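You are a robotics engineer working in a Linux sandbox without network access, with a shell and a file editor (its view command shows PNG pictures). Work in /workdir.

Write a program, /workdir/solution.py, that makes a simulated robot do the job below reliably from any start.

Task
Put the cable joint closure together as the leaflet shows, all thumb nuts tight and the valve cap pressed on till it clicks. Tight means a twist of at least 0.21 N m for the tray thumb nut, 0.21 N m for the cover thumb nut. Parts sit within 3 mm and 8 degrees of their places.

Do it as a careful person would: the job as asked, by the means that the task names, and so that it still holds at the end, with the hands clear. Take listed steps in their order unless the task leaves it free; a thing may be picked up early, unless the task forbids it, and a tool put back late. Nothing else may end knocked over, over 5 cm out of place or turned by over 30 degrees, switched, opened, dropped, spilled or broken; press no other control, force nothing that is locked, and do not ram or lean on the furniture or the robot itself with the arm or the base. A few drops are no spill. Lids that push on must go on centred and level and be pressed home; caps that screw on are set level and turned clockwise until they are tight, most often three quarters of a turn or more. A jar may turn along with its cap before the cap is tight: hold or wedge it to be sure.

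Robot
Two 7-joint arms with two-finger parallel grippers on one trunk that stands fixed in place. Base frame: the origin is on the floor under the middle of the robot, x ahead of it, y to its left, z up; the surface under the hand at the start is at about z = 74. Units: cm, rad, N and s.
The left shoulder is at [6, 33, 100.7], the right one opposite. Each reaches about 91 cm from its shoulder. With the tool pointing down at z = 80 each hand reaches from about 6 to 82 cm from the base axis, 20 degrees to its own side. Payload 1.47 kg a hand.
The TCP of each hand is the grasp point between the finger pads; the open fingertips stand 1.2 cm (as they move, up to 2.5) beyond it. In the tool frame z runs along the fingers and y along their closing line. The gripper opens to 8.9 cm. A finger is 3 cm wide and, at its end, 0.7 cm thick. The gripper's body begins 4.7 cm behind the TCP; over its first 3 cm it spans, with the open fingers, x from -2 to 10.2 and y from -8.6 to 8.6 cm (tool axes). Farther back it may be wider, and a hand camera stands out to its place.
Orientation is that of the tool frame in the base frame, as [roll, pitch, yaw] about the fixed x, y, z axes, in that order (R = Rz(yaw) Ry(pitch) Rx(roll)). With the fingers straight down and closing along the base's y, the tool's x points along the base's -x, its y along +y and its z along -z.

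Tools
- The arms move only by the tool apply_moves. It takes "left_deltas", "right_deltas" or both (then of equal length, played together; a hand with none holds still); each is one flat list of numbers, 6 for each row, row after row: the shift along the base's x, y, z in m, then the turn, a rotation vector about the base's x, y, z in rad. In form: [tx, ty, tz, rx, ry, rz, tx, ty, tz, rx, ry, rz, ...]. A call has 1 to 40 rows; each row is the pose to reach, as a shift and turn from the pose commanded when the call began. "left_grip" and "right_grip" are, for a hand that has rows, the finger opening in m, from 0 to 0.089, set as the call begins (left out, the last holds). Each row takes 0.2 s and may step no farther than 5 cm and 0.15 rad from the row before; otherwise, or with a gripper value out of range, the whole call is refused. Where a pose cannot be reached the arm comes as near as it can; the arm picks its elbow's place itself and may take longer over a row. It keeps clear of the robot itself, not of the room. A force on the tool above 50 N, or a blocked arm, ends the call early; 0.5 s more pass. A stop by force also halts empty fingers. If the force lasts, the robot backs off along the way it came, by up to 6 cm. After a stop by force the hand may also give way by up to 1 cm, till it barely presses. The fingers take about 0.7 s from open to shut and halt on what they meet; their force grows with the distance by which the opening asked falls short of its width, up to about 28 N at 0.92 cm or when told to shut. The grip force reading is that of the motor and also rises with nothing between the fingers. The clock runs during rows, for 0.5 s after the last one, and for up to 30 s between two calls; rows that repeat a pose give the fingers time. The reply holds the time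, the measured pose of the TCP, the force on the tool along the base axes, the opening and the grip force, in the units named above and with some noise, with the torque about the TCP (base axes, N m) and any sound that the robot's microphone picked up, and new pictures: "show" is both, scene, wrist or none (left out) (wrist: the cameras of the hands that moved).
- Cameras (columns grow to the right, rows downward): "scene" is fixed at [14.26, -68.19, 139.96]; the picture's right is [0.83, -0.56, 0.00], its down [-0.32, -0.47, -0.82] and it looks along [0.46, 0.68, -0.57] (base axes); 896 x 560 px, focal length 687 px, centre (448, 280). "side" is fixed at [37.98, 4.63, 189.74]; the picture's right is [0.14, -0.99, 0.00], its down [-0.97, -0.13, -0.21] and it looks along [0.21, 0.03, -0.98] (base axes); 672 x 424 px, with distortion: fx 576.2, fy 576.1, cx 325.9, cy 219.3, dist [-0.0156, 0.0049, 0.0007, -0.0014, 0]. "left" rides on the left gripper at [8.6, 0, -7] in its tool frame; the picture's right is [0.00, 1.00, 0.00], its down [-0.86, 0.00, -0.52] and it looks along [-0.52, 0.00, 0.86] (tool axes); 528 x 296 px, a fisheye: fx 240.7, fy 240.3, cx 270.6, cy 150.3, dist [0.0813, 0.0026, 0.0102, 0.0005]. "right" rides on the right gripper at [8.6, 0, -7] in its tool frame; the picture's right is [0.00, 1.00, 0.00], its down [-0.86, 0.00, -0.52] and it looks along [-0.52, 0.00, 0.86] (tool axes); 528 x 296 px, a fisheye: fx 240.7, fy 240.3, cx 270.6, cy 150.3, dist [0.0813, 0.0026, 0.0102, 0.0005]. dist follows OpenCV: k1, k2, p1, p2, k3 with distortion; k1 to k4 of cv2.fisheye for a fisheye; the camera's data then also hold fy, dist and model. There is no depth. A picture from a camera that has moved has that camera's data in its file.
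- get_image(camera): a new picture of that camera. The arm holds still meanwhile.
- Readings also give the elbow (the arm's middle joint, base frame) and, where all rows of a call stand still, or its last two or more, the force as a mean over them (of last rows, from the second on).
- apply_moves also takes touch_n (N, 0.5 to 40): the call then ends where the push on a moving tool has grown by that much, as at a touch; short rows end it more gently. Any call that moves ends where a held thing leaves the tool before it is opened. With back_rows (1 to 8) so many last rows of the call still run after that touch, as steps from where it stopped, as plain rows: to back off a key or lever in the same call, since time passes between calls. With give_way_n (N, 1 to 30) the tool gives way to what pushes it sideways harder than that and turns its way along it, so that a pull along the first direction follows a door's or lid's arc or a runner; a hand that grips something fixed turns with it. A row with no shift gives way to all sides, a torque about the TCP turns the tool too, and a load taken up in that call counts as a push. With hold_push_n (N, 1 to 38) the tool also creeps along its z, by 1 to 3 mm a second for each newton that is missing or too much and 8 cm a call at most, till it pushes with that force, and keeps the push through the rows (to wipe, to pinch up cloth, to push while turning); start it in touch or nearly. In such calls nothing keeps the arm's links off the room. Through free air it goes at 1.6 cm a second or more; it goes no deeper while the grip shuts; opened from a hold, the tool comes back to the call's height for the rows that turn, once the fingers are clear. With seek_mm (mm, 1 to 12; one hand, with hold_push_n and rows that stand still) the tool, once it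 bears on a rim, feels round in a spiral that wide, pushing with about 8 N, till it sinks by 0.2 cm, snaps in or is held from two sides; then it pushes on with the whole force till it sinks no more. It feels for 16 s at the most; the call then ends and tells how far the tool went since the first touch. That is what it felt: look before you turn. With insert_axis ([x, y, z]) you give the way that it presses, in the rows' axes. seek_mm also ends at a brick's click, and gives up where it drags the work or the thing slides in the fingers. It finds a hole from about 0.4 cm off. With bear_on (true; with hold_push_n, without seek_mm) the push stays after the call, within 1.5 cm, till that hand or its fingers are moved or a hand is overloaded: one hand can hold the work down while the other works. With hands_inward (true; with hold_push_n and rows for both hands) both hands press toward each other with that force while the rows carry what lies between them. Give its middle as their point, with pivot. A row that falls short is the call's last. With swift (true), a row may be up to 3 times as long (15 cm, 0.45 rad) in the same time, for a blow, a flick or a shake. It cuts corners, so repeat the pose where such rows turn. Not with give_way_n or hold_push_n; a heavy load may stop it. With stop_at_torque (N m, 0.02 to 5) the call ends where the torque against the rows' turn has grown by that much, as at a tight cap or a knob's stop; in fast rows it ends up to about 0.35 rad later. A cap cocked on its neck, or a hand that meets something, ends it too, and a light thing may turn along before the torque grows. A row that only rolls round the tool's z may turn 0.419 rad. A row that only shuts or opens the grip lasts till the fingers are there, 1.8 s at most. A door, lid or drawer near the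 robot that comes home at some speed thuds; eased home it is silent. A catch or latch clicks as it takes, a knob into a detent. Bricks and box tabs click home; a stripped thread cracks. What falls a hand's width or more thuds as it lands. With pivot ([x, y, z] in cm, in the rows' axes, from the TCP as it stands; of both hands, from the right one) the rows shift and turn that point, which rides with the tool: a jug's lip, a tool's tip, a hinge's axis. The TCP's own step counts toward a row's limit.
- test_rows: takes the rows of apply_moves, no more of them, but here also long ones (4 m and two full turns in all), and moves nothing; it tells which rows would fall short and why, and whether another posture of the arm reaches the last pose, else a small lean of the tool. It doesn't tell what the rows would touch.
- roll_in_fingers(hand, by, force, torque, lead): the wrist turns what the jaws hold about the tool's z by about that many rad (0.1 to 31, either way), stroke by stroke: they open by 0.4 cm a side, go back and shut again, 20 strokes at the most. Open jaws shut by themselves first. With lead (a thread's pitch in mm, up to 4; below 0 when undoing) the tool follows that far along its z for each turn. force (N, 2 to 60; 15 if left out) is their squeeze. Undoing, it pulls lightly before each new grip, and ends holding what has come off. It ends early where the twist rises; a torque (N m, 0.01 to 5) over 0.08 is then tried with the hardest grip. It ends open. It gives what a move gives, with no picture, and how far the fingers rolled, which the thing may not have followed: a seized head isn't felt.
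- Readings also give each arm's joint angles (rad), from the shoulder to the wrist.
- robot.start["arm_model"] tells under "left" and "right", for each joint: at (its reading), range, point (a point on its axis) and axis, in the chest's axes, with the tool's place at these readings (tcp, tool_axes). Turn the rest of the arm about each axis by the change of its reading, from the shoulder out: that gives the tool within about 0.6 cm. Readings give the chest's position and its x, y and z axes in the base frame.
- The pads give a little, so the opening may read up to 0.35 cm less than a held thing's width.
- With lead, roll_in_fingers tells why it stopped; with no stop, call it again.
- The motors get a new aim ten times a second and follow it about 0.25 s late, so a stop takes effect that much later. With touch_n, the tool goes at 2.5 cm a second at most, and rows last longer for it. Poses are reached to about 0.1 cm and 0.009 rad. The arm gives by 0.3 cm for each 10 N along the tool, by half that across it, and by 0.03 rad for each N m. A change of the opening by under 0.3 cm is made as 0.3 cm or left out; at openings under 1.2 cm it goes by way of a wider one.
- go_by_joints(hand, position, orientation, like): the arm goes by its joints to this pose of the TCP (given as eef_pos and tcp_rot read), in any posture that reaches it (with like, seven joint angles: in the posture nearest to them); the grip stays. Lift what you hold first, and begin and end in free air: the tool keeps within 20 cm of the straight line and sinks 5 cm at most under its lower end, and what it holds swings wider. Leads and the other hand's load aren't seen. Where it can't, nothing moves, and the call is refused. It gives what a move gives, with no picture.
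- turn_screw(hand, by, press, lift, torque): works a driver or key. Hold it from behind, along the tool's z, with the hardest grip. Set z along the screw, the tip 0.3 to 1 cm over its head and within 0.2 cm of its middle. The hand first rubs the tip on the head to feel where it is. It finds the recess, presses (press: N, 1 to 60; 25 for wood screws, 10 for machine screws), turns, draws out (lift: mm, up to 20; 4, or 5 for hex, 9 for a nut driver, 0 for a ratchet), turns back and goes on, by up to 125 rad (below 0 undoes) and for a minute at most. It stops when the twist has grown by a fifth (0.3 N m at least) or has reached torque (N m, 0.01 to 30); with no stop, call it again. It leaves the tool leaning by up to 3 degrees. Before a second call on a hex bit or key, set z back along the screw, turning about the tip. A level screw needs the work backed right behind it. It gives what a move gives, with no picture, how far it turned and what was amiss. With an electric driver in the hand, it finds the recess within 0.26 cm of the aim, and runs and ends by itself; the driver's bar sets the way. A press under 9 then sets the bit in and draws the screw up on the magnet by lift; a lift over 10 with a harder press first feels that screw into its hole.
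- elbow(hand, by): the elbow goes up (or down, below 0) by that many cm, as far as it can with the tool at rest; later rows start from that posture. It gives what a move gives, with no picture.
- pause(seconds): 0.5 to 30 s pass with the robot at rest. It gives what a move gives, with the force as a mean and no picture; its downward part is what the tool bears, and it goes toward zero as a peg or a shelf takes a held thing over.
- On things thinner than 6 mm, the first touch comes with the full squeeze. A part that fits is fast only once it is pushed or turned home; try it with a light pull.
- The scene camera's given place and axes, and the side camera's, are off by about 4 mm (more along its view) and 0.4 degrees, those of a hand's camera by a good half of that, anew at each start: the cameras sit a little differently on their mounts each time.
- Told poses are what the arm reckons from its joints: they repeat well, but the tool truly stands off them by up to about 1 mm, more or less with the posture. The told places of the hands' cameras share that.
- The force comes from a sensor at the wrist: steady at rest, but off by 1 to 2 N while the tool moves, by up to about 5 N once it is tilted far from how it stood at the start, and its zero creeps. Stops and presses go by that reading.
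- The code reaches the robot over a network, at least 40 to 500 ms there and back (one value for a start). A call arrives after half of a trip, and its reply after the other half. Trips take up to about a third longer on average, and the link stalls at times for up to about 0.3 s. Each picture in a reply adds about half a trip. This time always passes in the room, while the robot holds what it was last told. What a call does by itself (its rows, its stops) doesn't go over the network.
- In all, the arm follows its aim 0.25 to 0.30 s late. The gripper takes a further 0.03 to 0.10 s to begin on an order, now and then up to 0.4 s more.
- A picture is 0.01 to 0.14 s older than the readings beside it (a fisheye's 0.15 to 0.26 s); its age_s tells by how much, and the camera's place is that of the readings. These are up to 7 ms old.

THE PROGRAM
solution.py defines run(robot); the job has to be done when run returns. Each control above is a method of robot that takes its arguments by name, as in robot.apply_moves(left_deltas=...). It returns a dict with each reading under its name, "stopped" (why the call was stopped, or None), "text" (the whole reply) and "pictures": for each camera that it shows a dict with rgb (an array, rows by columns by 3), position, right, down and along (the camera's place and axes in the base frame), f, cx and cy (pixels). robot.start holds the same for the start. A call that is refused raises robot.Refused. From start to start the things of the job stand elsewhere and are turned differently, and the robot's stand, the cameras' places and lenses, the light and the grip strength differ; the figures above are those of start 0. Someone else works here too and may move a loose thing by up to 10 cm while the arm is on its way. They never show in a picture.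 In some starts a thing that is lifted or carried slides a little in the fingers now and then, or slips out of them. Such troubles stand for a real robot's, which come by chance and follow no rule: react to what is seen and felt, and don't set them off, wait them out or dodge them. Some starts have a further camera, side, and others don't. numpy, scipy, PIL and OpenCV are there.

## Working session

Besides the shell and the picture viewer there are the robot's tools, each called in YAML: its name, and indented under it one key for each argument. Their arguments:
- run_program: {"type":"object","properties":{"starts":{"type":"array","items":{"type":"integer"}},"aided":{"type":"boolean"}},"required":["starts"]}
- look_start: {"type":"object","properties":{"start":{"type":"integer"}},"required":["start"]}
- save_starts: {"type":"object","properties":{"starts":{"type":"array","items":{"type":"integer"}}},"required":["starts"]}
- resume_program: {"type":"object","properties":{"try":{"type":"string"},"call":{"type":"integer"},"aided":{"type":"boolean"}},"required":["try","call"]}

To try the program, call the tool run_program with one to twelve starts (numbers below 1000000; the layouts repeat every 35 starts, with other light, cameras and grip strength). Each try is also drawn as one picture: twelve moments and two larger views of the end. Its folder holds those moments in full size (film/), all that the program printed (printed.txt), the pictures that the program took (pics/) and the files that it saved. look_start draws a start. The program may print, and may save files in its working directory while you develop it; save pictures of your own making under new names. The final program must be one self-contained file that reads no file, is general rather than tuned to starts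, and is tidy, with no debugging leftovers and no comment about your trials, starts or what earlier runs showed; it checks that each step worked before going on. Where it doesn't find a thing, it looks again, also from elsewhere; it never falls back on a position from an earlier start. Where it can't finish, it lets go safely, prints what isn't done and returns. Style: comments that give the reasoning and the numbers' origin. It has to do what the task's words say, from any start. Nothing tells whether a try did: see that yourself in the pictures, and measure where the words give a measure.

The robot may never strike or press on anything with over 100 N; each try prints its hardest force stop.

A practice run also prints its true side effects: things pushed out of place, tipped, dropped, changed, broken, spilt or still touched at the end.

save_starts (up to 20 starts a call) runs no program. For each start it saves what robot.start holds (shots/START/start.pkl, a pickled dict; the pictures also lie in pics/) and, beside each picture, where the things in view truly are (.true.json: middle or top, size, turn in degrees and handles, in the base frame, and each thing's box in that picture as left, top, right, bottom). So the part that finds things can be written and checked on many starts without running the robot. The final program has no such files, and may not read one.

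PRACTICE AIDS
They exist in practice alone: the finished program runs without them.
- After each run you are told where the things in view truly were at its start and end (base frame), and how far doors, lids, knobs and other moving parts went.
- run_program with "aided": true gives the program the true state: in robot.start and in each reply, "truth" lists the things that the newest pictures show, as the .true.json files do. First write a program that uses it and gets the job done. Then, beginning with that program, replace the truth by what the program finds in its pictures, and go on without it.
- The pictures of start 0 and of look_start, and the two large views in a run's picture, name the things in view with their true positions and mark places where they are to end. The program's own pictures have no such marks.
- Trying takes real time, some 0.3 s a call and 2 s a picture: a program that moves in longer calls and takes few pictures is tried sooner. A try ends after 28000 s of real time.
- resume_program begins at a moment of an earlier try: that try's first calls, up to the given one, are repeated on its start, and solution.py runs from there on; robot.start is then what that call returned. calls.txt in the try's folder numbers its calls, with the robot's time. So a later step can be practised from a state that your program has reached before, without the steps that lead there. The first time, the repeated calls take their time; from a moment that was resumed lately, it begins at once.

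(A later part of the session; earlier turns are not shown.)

run_program:
  starts: [187,188,189,190,191,192,193,194,195,196,197,198]

```text
start 187: the program ran to its end; ended at 74 s after 21 calls; force stops 0; side effects: none; picture: runs/013_start187/film.png
truly, at the start (base frame, cm): closure shell middle [56.0, -4.0, 77.7], turned -90.0 degrees; cable seal middle [43.2, 20.8, 75.7], turned -168.0 degrees; blanking seal middle [34.2, -5.7, 75.7], turned 167.0 degrees; blanking seal middle [85.7, -32.9, 75.7], turned 159.0 degrees; cable seal middle [63.2, 21.4, 75.7], turned 95.0 degrees; desiccant cartridge middle [79.6, -50.4, 76.3], turned 81.0 degrees; earth link middle [69.5, 2.0, 76.0], turned -107.0 degrees; splice tray middle [54.4, -37.1, 74.5], turned -1.0 degrees; splice tray middle [72.7, -32.2, 74.5], turned -8.0 degrees; splice tray middle [56.0, -53.7, 74.5], turned 9.0 degrees; splice tray middle [46.6, -26.8, 74.5], turned 18.0 degrees; tray lid middle [71.0, -42.0, 75.2], turned 9.0 degrees; closure cover middle [58.4, 35.4, 76.1], turned -3.0 degrees; tray thumb nut middle [70.6, -16.4, 74.8], turned -120.0 degrees; cover thumb nut middle [43.8, 1.3, 74.8], turned -86.0 degrees; cover thumb nut middle [70.4, 10.1, 74.8], turned 36.0 degrees
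truly, at the end (base frame, cm): closure shell middle [56.0, -4.0, 77.7], turned -90.0 degrees; cable seal middle [43.2, 20.8, 75.7], turned -168.0 degrees; blanking seal middle [34.2, -5.7, 75.7], turned 167.0 degrees; blanking seal middle [85.7, -32.9, 75.7], turned 159.0 degrees; cable seal middle [63.2, 21.4, 75.7], turned 95.0 degrees; desiccant cartridge middle [79.6, -50.4, 76.3], turned 81.0 degrees; earth link middle [69.5, 2.0, 76.0], turned -107.0 degrees; splice tray middle [54.4, -37.1, 74.5], turned -1.0 degrees; splice tray middle [72.7, -32.2, 74.5], turned -8.0 degrees; splice tray middle [56.0, -53.7, 74.5], turned 9.0 degrees; splice tray middle [46.6, -26.8, 74.5], turned 18.0 degrees; tray lid middle [71.0, -42.0, 75.2], turned 9.0 degrees; closure cover middle [58.4, 35.4, 76.1], turned -3.0 degrees; tray thumb nut middle [70.6, -16.4, 74.8], turned -120.0 degrees; cover thumb nut middle [43.8, 1.3, 74.8], turned -86.0 degrees; cover thumb nut middle [70.4, 10.1, 74.8], turned 36.0 degrees
Stopped: survey only.
Not fitted: blanking seal.

start 188: the program ran to its end; ended at 81 s after 20 calls; force stops 0; side effects: none; picture: runs/013_start188/film.png
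truly, at the start (base frame, cm): closure shell middle [56.0, 1.0, 77.7], turned -90.0 degrees; cable seal middle [42.7, 2.6, 75.7], turned 23.0 degrees; blanking seal middle [64.7, -18.2, 75.7], turned 82.0 degrees; blanking seal middle [41.9, -8.8, 75.7], turned 73.0 degrees; cable seal middle [67.6, 13.4, 75.7], turned 142.0 degrees; desiccant cartridge middle [50.6, -44.4, 76.3], turned -168.0 degrees; earth link middle [40.2, -36.5, 76.0], turned 147.0 degrees; splice tray middle [54.1, -30.2, 74.5], turned 2.0 degrees; splice tray middle [75.8, -27.8, 74.5], turned -1.0 degrees; splice tray middle [53.5, -37.5, 74.5], turned -1.0 degrees; splice tray middle [45.6, -19.7, 74.5], turned 18.0 degrees; tray lid middle [72.3, -40.9, 75.2], turned 37.0 degrees; closure cover middle [61.7, 34.5, 76.1], turned -4.0 degrees; tray thumb nut middle [81.8, 30.7, 74.8], turned 85.0 degrees; cover thumb nut middle [65.6, 19.7, 74.8], turned 158.0 degrees; cover thumb nut middle [42.1, 19.6, 74.8], turned 147.0 degrees
truly, at the end (base frame, cm): closure shell middle [56.0, 1.0, 77.7], turned -90.0 degrees; cable seal middle [42.7, 2.6, 75.7], turned 23.0 degrees; blanking seal middle [64.7, -18.2, 75.7], turned 82.0 degrees; blanking seal middle [41.9, -8.8, 75.7], turned 73.0 degrees; cable seal middle [67.6, 13.4, 75.7], turned 142.0 degrees; desiccant cartridge middle [50.6, -44.4, 76.3], turned -168.0 degrees; earth link middle [40.2, -36.5, 76.0], turned 147.0 degrees; splice tray middle [54.1, -30.2, 74.5], turned 2.0 degrees; splice tray middle [75.8, -27.8, 74.5], turned -1.0 degrees; splice tray middle [53.5, -37.5, 74.5], turned -1.0 degrees; splice tray middle [45.6, -19.7, 74.5], turned 18.0 degrees; tray lid middle [72.3, -40.9, 75.2], turned 37.0 degrees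; closure cover middle [61.7, 34.5, 76.1], turned -4.0 degrees; tray thumb nut middle [81.8, 30.7, 74.8], turned 85.0 degrees; cover thumb nut middle [65.6, 19.7, 74.8], turned 158.0 degrees; cover thumb nut middle [42.1, 19.6, 74.8], turned 147.0 degrees
Stopped: survey only.
Not fitted: blanking seal.

start 189: the program ran to its end; ended at 76 s after 21 calls; force stops 0; side effects: none; picture: runs/013_start189/film.png
truly, at the start (base frame, cm): closure shell middle [61.0, 1.0, 77.7], turned -90.0 degrees; cable seal middle [76.5, 15.7, 75.7], turned 175.0 degrees; blanking seal middle [74.6, 3.2, 75.7], turned -35.0 degrees; blanking seal middle [87.0, -28.3, 75.7], turned -160.0 degrees; cable seal middle [60.6, 17.7, 75.7], turned 20.0 degrees; desiccant cartridge middle [92.2, -32.9, 76.3], turned 134.0 degrees; earth link middle [44.3, -3.8, 76.0], turned 1.0 degrees; splice tray middle [57.4, -30.2, 74.5], turned -6.0 degrees; splice tray middle [75.2, -28.1, 74.5], turned 17.0 degrees; splice tray middle [56.3, -42.9, 74.5], turned -97.0 degrees; splice tray middle [59.1, -21.3, 74.5], turned -4.0 degrees; tray lid middle [79.3, -38.4, 75.2], turned 5.0 degrees; closure cover middle [60.1, 36.0, 76.1], turned -6.0 degrees; tray thumb nut middle [49.2, 10.5, 74.8], turned 15.0 degrees; cover thumb nut middle [48.0, 17.5, 74.8], turned 15.0 degrees; cover thumb nut middle [46.9, 3.6, 74.8], turned 163.0 degrees
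truly, at the end (base frame, cm): closure shell middle [61.0, 1.0, 77.7], turned -90.0 degrees; cable seal middle [76.5, 15.7, 75.7], turned 175.0 degrees; blanking seal middle [74.6, 3.2, 75.7], turned -35.0 degrees; blanking seal middle [87.0, -28.3, 75.7], turned -160.0 degrees; cable seal middle [60.6, 17.7, 75.7], turned 20.0 degrees; desiccant cartridge middle [92.2, -32.9, 76.3], turned 134.0 degrees; earth link middle [44.3, -3.8, 76.0], turned 1.0 degrees; splice tray middle [57.4, -30.2, 74.5], turned -6.0 degrees; splice tray middle [75.2, -28.1, 74.5], turned 17.0 degrees; splice tray middle [56.3, -42.9, 74.5], turned -97.0 degrees; splice tray middle [59.1, -21.3, 74.5], turned -4.0 degrees; tray lid middle [79.3, -38.4, 75.2], turned 5.0 degrees; closure cover middle [60.1, 36.0, 76.1], turned -6.0 degrees; tray thumb nut middle [49.2, 10.5, 74.8], turned 15.0 degrees; cover thumb nut middle [48.0, 17.5, 74.8], turned 15.0 degrees; cover thumb nut middle [46.9, 3.6, 74.8], turned 163.0 degrees
Stopped: survey only.
Not fitted: blanking seal.

start 190: the program ran to its end; ended at 76 s after 20 calls; force stops 0; side effects: none; picture: runs/013_start190/film.png
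truly, at the start (base frame, cm): closure shell middle [57.3, 9.1, 77.7], turned -87.0 degrees; cable seal middle [69.7, 21.3, 75.7], turned -127.0 degrees; blanking seal middle [74.1, -7.7, 75.7], turned -82.0 degrees; blanking seal middle [44.3, -1.0, 75.7], turned -108.0 degrees; cable seal middle [71.3, 15.1, 75.7], turned -70.0 degrees; desiccant cartridge middle [61.6, -33.1, 76.3], turned -115.0 degrees; earth link middle [71.8, 4.8, 76.0], turned -52.0 degrees; splice tray middle [49.2, -21.4, 74.5], turned 12.0 degrees; splice tray middle [82.2, -15.4, 74.5], turned 178.0 degrees; splice tray middle [49.2, -34.8, 74.5], turned 138.0 degrees; splice tray middle [54.0, -11.3, 74.5], turned -5.0 degrees; tray lid middle [66.0, -25.9, 75.2], turned -11.0 degrees; closure cover middle [55.0, 44.7, 76.1], turned 0.0 degrees; tray thumb nut middle [66.0, 30.9, 74.8], turned -30.0 degrees; cover thumb nut middle [51.9, 29.2, 74.8], turned -60.0 degrees; cover thumb nut middle [80.8, 37.6, 74.8], turned -140.0 degrees
truly, at the end (base frame, cm): closure shell middle [57.3, 9.1, 77.7], turned -87.0 degrees; cable seal middle [69.7, 21.3, 75.7], turned -127.0 degrees; blanking seal middle [74.1, -7.7, 75.7], turned -82.0 degrees; blanking seal middle [44.3, -1.0, 75.7], turned -108.0 degrees; cable seal middle [71.3, 15.1, 75.7], turned -70.0 degrees; desiccant cartridge middle [61.6, -33.1, 76.3], turned -115.0 degrees; earth link middle [71.8, 4.8, 76.0], turned -52.0 degrees; splice tray middle [49.2, -21.4, 74.5], turned 12.0 degrees; splice tray middle [82.2, -15.4, 74.5], turned 178.0 degrees; splice tray middle [49.2, -34.8, 74.5], turned 138.0 degrees; splice tray middle [54.0, -11.3, 74.5], turned -5.0 degrees; tray lid middle [66.0, -25.9, 75.2], turned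 -11.0 degrees; closure cover middle [55.0, 44.7, 76.1], turned 0.0 degrees; tray thumb nut middle [66.0, 30.9, 74.8], turned -30.0 degrees; cover thumb nut middle [51.9, 29.2, 74.8], turned -60.0 degrees; cover thumb nut middle [80.8, 37.6, 74.8], turned -140.0 degrees
Stopped: survey only.
Not fitted: blanking seal.

start 191: the program ran to its end; ended at 74 s after 22 calls; force stops 0; side effects: none; picture: runs/013_start191/film.png
truly, at the start (base frame, cm): closure shell middle [56.0, -6.4, 77.7], turned -90.0 degrees; cable seal middle [70.1, -8.2, 75.7], turned 26.0 degrees; blanking seal middle [75.8, -27.0, 75.7], turned 8.0 degrees; blanking seal middle [44.5, -15.8, 75.7], turned 87.0 degrees; cable seal middle [51.7, 13.0, 75.7], turned -79.0 degrees; desiccant cartridge middle [73.0, -19.7, 76.3], turned 19.0 degrees; earth link middle [43.2, -50.3, 76.0], turned -140.0 degrees; splice tray middle [50.1, -33.2, 74.5], turned -3.0 degrees; splice tray middle [70.5, -34.0, 74.5], turned -2.0 degrees; splice tray middle [53.1, -42.3, 74.5], turned 6.0 degrees; splice tray middle [50.7, -25.0, 74.5], turned 4.0 degrees; tray lid middle [70.3, -43.9, 75.2], turned -4.0 degrees; closure cover middle [53.1, 30.2, 76.1], turned 9.0 degrees; tray thumb nut middle [67.8, 5.9, 74.8], turned 31.0 degrees; cover thumb nut middle [66.4, 12.8, 74.8], turned 28.0 degrees; cover thumb nut middle [37.8, 1.6, 74.8], turned 22.0 degrees
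truly, at the end (base frame, cm): closure shell middle [56.0, -6.4, 77.7], turned -90.0 degrees; cable seal middle [70.1, -8.2, 75.7], turned 26.0 degrees; blanking seal middle [75.8, -27.0, 75.7], turned 8.0 degrees; blanking seal middle [44.5, -15.8, 75.7], turned 87.0 degrees; cable seal middle [51.7, 13.0, 75.7], turned -79.0 degrees; desiccant cartridge middle [73.0, -19.7, 76.3], turned 19.0 degrees; earth link middle [43.2, -50.3, 76.0], turned -140.0 degrees; splice tray middle [50.1, -33.2, 74.5], turned -3.0 degrees; splice tray middle [70.5, -34.0, 74.5], turned -2.0 degrees; splice tray middle [53.1, -42.3, 74.5], turned 6.0 degrees; splice tray middle [50.7, -25.0, 74.5], turned 4.0 degrees; tray lid middle [70.3, -43.9, 75.2], turned -4.0 degrees; closure cover middle [53.1, 30.2, 76.1], turned 9.0 degrees; tray thumb nut middle [67.8, 5.9, 74.8], turned 31.0 degrees; cover thumb nut middle [66.4, 12.8, 74.8], turned 28.0 degrees; cover thumb nut middle [37.8, 1.6, 74.8], turned 22.0 degrees
Stopped: survey only.
Not fitted: blanking seal.

start 192: the program ran to its end; ended at 73 s after 20 calls; force stops 0; side effects: none; picture: runs/013_start192/film.png
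truly, at the start (base frame, cm): closure shell middle [56.0, 11.0, 77.7], turned -90.0 degrees; cable seal middle [63.3, 32.8, 75.7], turned -165.0 degrees; blanking seal middle [70.4, -4.3, 75.7], turned 29.0 degrees; blanking seal middle [44.2, 4.2, 75.7], turned -82.0 degrees; cable seal middle [70.4, 27.6, 75.7], turned -77.0 degrees; desiccant cartridge middle [81.1, -18.4, 76.3], turned -41.0 degrees; earth link middle [36.8, 0.1, 76.0], turned -62.0 degrees; splice tray middle [53.7, -19.5, 74.5], turned -1.0 degrees; splice tray middle [70.0, -17.1, 74.5], turned 0.0 degrees; splice tray middle [44.8, -31.4, 74.5], turned 94.0 degrees; splice tray middle [51.2, -8.5, 74.5], turned -1.0 degrees; tray lid middle [74.5, -27.5, 75.2], turned 31.0 degrees; closure cover middle [60.2, 47.9, 76.1], turned 10.0 degrees; tray thumb nut middle [70.3, 1.4, 74.8], turned -51.0 degrees; cover thumb nut middle [42.7, 15.8, 74.8], turned -162.0 degrees; cover thumb nut middle [71.1, 32.7, 74.8], turned -131.0 degrees
truly, at the end (base frame, cm): closure shell middle [56.0, 11.0, 77.7], turned -90.0 degrees; cable seal middle [63.3, 32.8, 75.7], turned -165.0 degrees; blanking seal middle [70.4, -4.3, 75.7], turned 29.0 degrees; blanking seal middle [44.2, 4.2, 75.7], turned -82.0 degrees; cable seal middle [70.4, 27.6, 75.7], turned -77.0 degrees; desiccant cartridge middle [81.1, -18.4, 76.3], turned -41.0 degrees; earth link middle [36.8, 0.1, 76.0], turned -62.0 degrees; splice tray middle [53.7, -19.5, 74.5], turned -1.0 degrees; splice tray middle [70.0, -17.1, 74.5], turned 0.0 degrees; splice tray middle [44.8, -31.4, 74.5], turned 94.0 degrees; splice tray middle [51.2, -8.5, 74.5], turned -1.0 degrees; tray lid middle [74.5, -27.5, 75.2], turned 31.0 degrees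; closure cover middle [60.2, 47.9, 76.1], turned 10.0 degrees; tray thumb nut middle [70.3, 1.4, 74.8], turned -51.0 degrees; cover thumb nut middle [42.7, 15.8, 74.8], turned -162.0 degrees; cover thumb nut middle [71.1, 32.7, 74.8], turned -131.0 degrees
Stopped: survey only.
Not fitted: blanking seal.

start 193: the program ran to its end; ended at 76 s after 20 calls; force stops 0; side effects: none; picture: runs/013_start193/film.png
truly, at the start (base frame, cm): closure shell middle [62.7, -2.8, 77.7], turned -92.0 degrees; cable seal middle [48.6, -7.6, 75.7], turned -64.0 degrees; blanking seal middle [74.0, -20.0, 75.7], turned 103.0 degrees; blanking seal middle [65.1, -24.1, 75.7], turned -176.0 degrees; cable seal middle [47.5, -19.4, 75.7], turned 25.0 degrees; desiccant cartridge middle [42.1, -49.4, 76.3], turned -82.0 degrees; earth link middle [39.3, -9.0, 76.0], turned -170.0 degrees; splice tray middle [52.8, -30.6, 74.5], turned -19.0 degrees; splice tray middle [67.5, -55.3, 74.5], turned -166.0 degrees; splice tray middle [47.5, -40.8, 74.5], turned -2.0 degrees; splice tray middle [79.0, -34.1, 74.5], turned 178.0 degrees; tray lid middle [73.7, -43.5, 75.2], turned -16.0 degrees; closure cover middle [56.9, 33.2, 76.1], turned 179.0 degrees; tray thumb nut middle [73.8, 18.5, 74.8], turned 24.0 degrees; cover thumb nut middle [45.7, 7.9, 74.8], turned 176.0 degrees; cover thumb nut middle [65.4, 18.7, 74.8], turned 135.0 degrees
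truly, at the end (base frame, cm): closure shell middle [62.7, -2.8, 77.7], turned -92.0 degrees; cable seal middle [48.6, -7.6, 75.7], turned -64.0 degrees; blanking seal middle [74.0, -20.0, 75.7], turned 103.0 degrees; blanking seal middle [65.1, -24.1, 75.7], turned -176.0 degrees; cable seal middle [47.5, -19.4, 75.7], turned 25.0 degrees; desiccant cartridge middle [42.1, -49.4, 76.3], turned -82.0 degrees; earth link middle [39.3, -9.0, 76.0], turned -170.0 degrees; splice tray middle [52.8, -30.6, 74.5], turned -19.0 degrees; splice tray middle [67.5, -55.3, 74.5], turned -166.0 degrees; splice tray middle [47.5, -40.8, 74.5], turned -2.0 degrees; splice tray middle [79.0, -34.1, 74.5], turned 178.0 degrees; tray lid middle [73.7, -43.5, 75.2], turned -16.0 degrees; closure cover middle [56.9, 33.2, 76.1], turned 179.0 degrees; tray thumb nut middle [73.8, 18.5, 74.8], turned 24.0 degrees; cover thumb nut middle [45.7, 7.9, 74.8], turned 176.0 degrees; cover thumb nut middle [65.4, 18.7, 74.8], turned 135.0 degrees
Stopped: survey only.
Not fitted: blanking seal.

start 194: the program ran to its end; ended at 69 s after 19 calls; force stops 0; side effects: none; picture: runs/013_start194/film.png
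truly, at the start (base frame, cm): closure shell middle [54.1, 8.3, 77.7], turned 96.0 degrees; cable seal middle [66.3, 10.0, 75.7], turned 180.0 degrees; blanking seal middle [74.4, -7.8, 75.7], turned -144.0 degrees; blanking seal middle [68.1, 2.7, 75.7], turned -154.0 degrees; cable seal middle [72.0, 12.8, 75.7], turned -110.0 degrees; desiccant cartridge middle [55.1, -26.6, 76.3], turned 21.0 degrees; earth link middle [72.4, -19.4, 76.0], turned -21.0 degrees; splice tray middle [70.3, -46.4, 74.5], turned 155.0 degrees; splice tray middle [59.2, -18.7, 74.5], turned -5.0 degrees; splice tray middle [45.3, -34.7, 74.5], turned -51.0 degrees; splice tray middle [44.0, -17.0, 74.5], turned -113.0 degrees; tray lid middle [68.1, -32.3, 75.2], turned -6.0 degrees; closure cover middle [67.8, 42.9, 76.1], turned -169.0 degrees; tray thumb nut middle [67.9, 22.0, 74.8], turned 176.0 degrees; cover thumb nut middle [38.6, -2.4, 74.8], turned 153.0 degrees; cover thumb nut middle [45.8, 27.8, 74.8], turned 55.0 degrees
truly, at the end (base frame, cm): closure shell middle [54.1, 8.3, 77.7], turned 96.0 degrees; cable seal middle [66.3, 10.0, 75.7], turned 180.0 degrees; blanking seal middle [74.4, -7.8, 75.7], turned -144.0 degrees; blanking seal middle [68.1, 2.7, 75.7], turned -154.0 degrees; cable seal middle [72.0, 12.8, 75.7], turned -110.0 degrees; desiccant cartridge middle [55.1, -26.6, 76.3], turned 21.0 degrees; earth link middle [72.4, -19.4, 76.0], turned -21.0 degrees; splice tray middle [70.3, -46.4, 74.5], turned 155.0 degrees; splice tray middle [59.2, -18.7, 74.5], turned -5.0 degrees; splice tray middle [45.3, -34.7, 74.5], turned -51.0 degrees; splice tray middle [44.0, -17.0, 74.5], turned -113.0 degrees; tray lid middle [68.1, -32.3, 75.2], turned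 -6.0 degrees; closure cover middle [67.8, 42.9, 76.1], turned -169.0 degrees; tray thumb nut middle [67.9, 22.0, 74.8], turned 176.0 degrees; cover thumb nut middle [38.6, -2.4, 74.8], turned 153.0 degrees; cover thumb nut middle [45.8, 27.8, 74.8], turned 55.0 degrees
Stopped: survey only.
Not fitted: blanking seal.

start 195: the program ran to its end; ended at 76 s after 19 calls; force stops 0; side effects: none; picture: runs/013_start195/film.png
truly, at the start (base frame, cm): closure shell middle [37.4, 1.1, 77.7], turned 150.0 degrees; cable seal middle [69.6, 5.6, 75.7], turned -158.0 degrees; blanking seal middle [66.0, -4.3, 75.7], turned 55.0 degrees; blanking seal middle [63.7, -14.6, 75.7], turned 97.0 degrees; cable seal middle [60.6, -10.0, 75.7], turned 68.0 degrees; desiccant cartridge middle [61.5, -20.5, 76.3], turned 3.0 degrees; earth link middle [60.9, 2.9, 76.0], turned -173.0 degrees; splice tray middle [44.1, -27.7, 74.5], turned -8.0 degrees; splice tray middle [73.8, -27.1, 74.5], turned 19.0 degrees; splice tray middle [46.0, -41.1, 74.5], turned 118.0 degrees; splice tray middle [45.7, -17.2, 74.5], turned 178.0 degrees; tray lid middle [73.5, -38.4, 75.2], turned 15.0 degrees; closure cover middle [68.7, 40.0, 76.1], turned 0.0 degrees; tray thumb nut middle [56.5, 11.2, 74.8], turned -95.0 degrees; cover thumb nut middle [64.9, 27.6, 74.8], turned 114.0 degrees; cover thumb nut middle [69.0, 14.8, 74.8], turned 96.0 degrees
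truly, at the end (base frame, cm): closure shell middle [37.4, 1.1, 77.7], turned 150.0 degrees; cable seal middle [69.6, 5.6, 75.7], turned -158.0 degrees; blanking seal middle [66.0, -4.3, 75.7], turned 55.0 degrees; blanking seal middle [63.7, -14.6, 75.7], turned 97.0 degrees; cable seal middle [60.6, -10.0, 75.7], turned 68.0 degrees; desiccant cartridge middle [61.5, -20.5, 76.3], turned 3.0 degrees; earth link middle [60.9, 2.9, 76.0], turned -173.0 degrees; splice tray middle [44.1, -27.7, 74.5], turned -8.0 degrees; splice tray middle [73.8, -27.1, 74.5], turned 19.0 degrees; splice tray middle [46.0, -41.1, 74.5], turned 118.0 degrees; splice tray middle [45.7, -17.2, 74.5], turned 178.0 degrees; tray lid middle [73.5, -38.4, 75.2], turned 15.0 degrees; closure cover middle [68.7, 40.0, 76.1], turned 0.0 degrees; tray thumb nut middle [56.5, 11.2, 74.8], turned -95.0 degrees; cover thumb nut middle [64.9, 27.6, 74.8], turned 114.0 degrees; cover thumb nut middle [69.0, 14.8, 74.8], turned 96.0 degrees
Stopped: survey only.
Not fitted: blanking seal.

start 196: the program ran to its end; ended at 76 s after 22 calls; force stops 0; side effects: none; picture: runs/013_start196/film.png
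truly, at the start (base frame, cm): closure shell middle [61.0, -9.0, 77.7], turned -90.0 degrees; cable seal middle [48.2, -3.3, 75.7], turned -116.0 degrees; blanking seal middle [72.4, 6.1, 75.7], turned 58.0 degrees; blanking seal middle [80.4, -38.1, 75.7], turned 49.0 degrees; cable seal middle [70.5, -27.7, 75.7], turned 80.0 degrees; desiccant cartridge middle [73.7, -36.7, 76.3], turned -177.0 degrees; earth link middle [79.8, -26.6, 76.0], turned 1.0 degrees; splice tray middle [74.9, -59.0, 74.5], turned -177.0 degrees; splice tray middle [61.5, -31.9, 74.5], turned -61.0 degrees; splice tray middle [52.1, -50.8, 74.5], turned -99.0 degrees; splice tray middle [41.5, -28.7, 74.5], turned -76.0 degrees; tray lid middle [69.4, -47.3, 75.2], turned -2.0 degrees; closure cover middle [75.8, 25.6, 76.1], turned 0.0 degrees; tray thumb nut middle [59.4, 12.0, 74.8], turned -125.0 degrees; cover thumb nut middle [44.6, -16.3, 74.8], turned 131.0 degrees; cover thumb nut middle [50.2, 12.8, 74.8], turned 85.0 degrees
truly, at the end (base frame, cm): closure shell middle [61.0, -9.0, 77.7], turned -90.0 degrees; cable seal middle [48.2, -3.3, 75.7], turned -116.0 degrees; blanking seal middle [72.4, 6.1, 75.7], turned 58.0 degrees; blanking seal middle [80.4, -38.1, 75.7], turned 49.0 degrees; cable seal middle [70.5, -27.7, 75.7], turned 80.0 degrees; desiccant cartridge middle [73.7, -36.7, 76.3], turned -177.0 degrees; earth link middle [79.8, -26.6, 76.0], turned 1.0 degrees; splice tray middle [74.9, -59.0, 74.5], turned -177.0 degrees; splice tray middle [61.5, -31.9, 74.5], turned -61.0 degrees; splice tray middle [52.1, -50.8, 74.5], turned -99.0 degrees; splice tray middle [41.5, -28.7, 74.5], turned -76.0 degrees; tray lid middle [69.4, -47.3, 75.2], turned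 -2.0 degrees; closure cover middle [75.8, 25.6, 76.1], turned 0.0 degrees; tray thumb nut middle [59.4, 12.0, 74.8], turned -125.0 degrees; cover thumb nut middle [44.6, -16.3, 74.8], turned 131.0 degrees; cover thumb nut middle [50.2, 12.8, 74.8], turned 85.0 degrees
Stopped: survey only.
Not fitted: blanking seal.

start 197: the program ran to its end; ended at 73 s after 21 calls; force stops 0; side effects: none; picture: runs/013_start197/film.png
truly, at the start (base frame, cm): closure shell middle [58.6, -8.6, 77.7], turned -89.0 degrees; cable seal middle [43.4, -10.5, 75.7], turned 178.0 degrees; blanking seal middle [73.4, -10.5, 75.7], turned -111.0 degrees; blanking seal middle [74.2, -23.7, 75.7], turned -140.0 degrees; cable seal middle [45.6, -3.0, 75.7], turned -149.0 degrees; desiccant cartridge middle [77.1, -53.3, 76.3], turned 22.0 degrees; earth link middle [64.0, -28.3, 76.0], turned 89.0 degrees; splice tray middle [30.7, -12.4, 74.5], turned -88.0 degrees; splice tray middle [68.3, -39.5, 74.5], turned 7.0 degrees; splice tray middle [56.6, -57.3, 74.5], turned 1.0 degrees; splice tray middle [41.5, -34.2, 74.5], turned -46.0 degrees; tray lid middle [71.0, -47.5, 75.2], turned 0.0 degrees; closure cover middle [62.5, 29.0, 76.1], turned 9.0 degrees; tray thumb nut middle [54.4, 10.5, 74.8], turned -17.0 degrees; cover thumb nut middle [73.1, -5.2, 74.8], turned 45.0 degrees; cover thumb nut middle [43.5, 12.1, 74.8], turned 62.0 degrees
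truly, at the end (base frame, cm): closure shell middle [58.6, -8.6, 77.7], turned -89.0 degrees; cable seal middle [43.4, -10.5, 75.7], turned 178.0 degrees; blanking seal middle [73.4, -10.5, 75.7], turned -111.0 degrees; blanking seal middle [74.2, -23.7, 75.7], turned -140.0 degrees; cable seal middle [45.6, -3.0, 75.7], turned -149.0 degrees; desiccant cartridge middle [77.1, -53.3, 76.3], turned 22.0 degrees; earth link middle [64.0, -28.3, 76.0], turned 89.0 degrees; splice tray middle [30.7, -12.4, 74.5], turned -88.0 degrees; splice tray middle [68.3, -39.5, 74.5], turned 7.0 degrees; splice tray middle [56.6, -57.3, 74.5], turned 1.0 degrees; splice tray middle [41.5, -34.2, 74.5], turned -46.0 degrees; tray lid middle [71.0, -47.5, 75.2], turned 0.0 degrees; closure cover middle [62.5, 29.0, 76.1], turned 9.0 degrees; tray thumb nut middle [54.4, 10.5, 74.8], turned -17.0 degrees; cover thumb nut middle [73.1, -5.2, 74.8], turned 45.0 degrees; cover thumb nut middle [43.5, 12.1, 74.8], turned 62.0 degrees
Stopped: survey only.
Not fitted: blanking seal.

start 198: the program ran to its end; ended at 123 s after 41 calls; force stops 0; side effects: none; picture: runs/013_start198/film.png
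truly, at the start (base frame, cm): closure shell middle [45.5, 4.4, 77.7], turned -2.0 degrees; cable seal middle [62.8, 13.6, 75.7], turned -146.0 degrees; blanking seal middle [68.0, -2.6, 75.7], turned -89.0 degrees; blanking seal middle [68.3, -12.3, 75.7], turned -2.0 degrees; cable seal middle [80.1, 31.1, 75.7], turned 55.0 degrees; desiccant cartridge middle [73.8, -22.3, 76.3], turned -67.0 degrees; earth link middle [63.2, -20.6, 76.0], turned -84.0 degrees; splice tray middle [50.2, -29.7, 74.5], turned -7.0 degrees; splice tray middle [69.7, -29.9, 74.5], turned 4.0 degrees; splice tray middle [45.1, -46.6, 74.5], turned -67.0 degrees; splice tray middle [37.8, -16.8, 74.5], turned -137.0 degrees; tray lid middle [75.2, -41.0, 75.2], turned -10.0 degrees; closure cover middle [60.1, 30.6, 76.1], turned -2.0 degrees; tray thumb nut middle [65.6, 3.4, 74.8], turned -15.0 degrees; cover thumb nut middle [50.6, 18.2, 74.8], turned 128.0 degrees; cover thumb nut middle [63.0, -8.0, 74.8], turned 130.0 degrees
truly, at the end (base frame, cm): closure shell middle [45.5, 4.4, 77.7], turned -2.0 degrees; cable seal middle [62.8, 13.6, 75.7], turned -146.0 degrees; blanking seal middle [68.0, -2.6, 75.7], turned -89.0 degrees; blanking seal middle [68.3, -12.3, 75.7], turned -2.0 degrees; cable seal middle [80.1, 31.1, 75.7], turned 55.0 degrees; desiccant cartridge middle [73.8, -22.3, 76.3], turned -67.0 degrees; earth link middle [63.2, -20.6, 76.0], turned -84.0 degrees; splice tray middle [50.2, -29.7, 74.5], turned -7.0 degrees; splice tray middle [69.7, -29.9, 74.5], turned 4.0 degrees; splice tray middle [45.1, -46.6, 74.5], turned -67.0 degrees; splice tray middle [37.8, -16.8, 74.5], turned -137.0 degrees; tray lid middle [75.2, -41.0, 75.2], turned -10.0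 degrees; closure cover middle [60.1, 30.6, 76.1], turned -2.0 degrees; tray thumb nut middle [65.6, 3.4, 74.8], turned -15.0 degrees; cover thumb nut middle [50.6, 18.2, 74.8], turned 128.0 degrees; cover thumb nut middle [63.0, -8.0, 74.8], turned 130.0 degrees
Stopped: survey only.
Not fitted: blanking seal.
```

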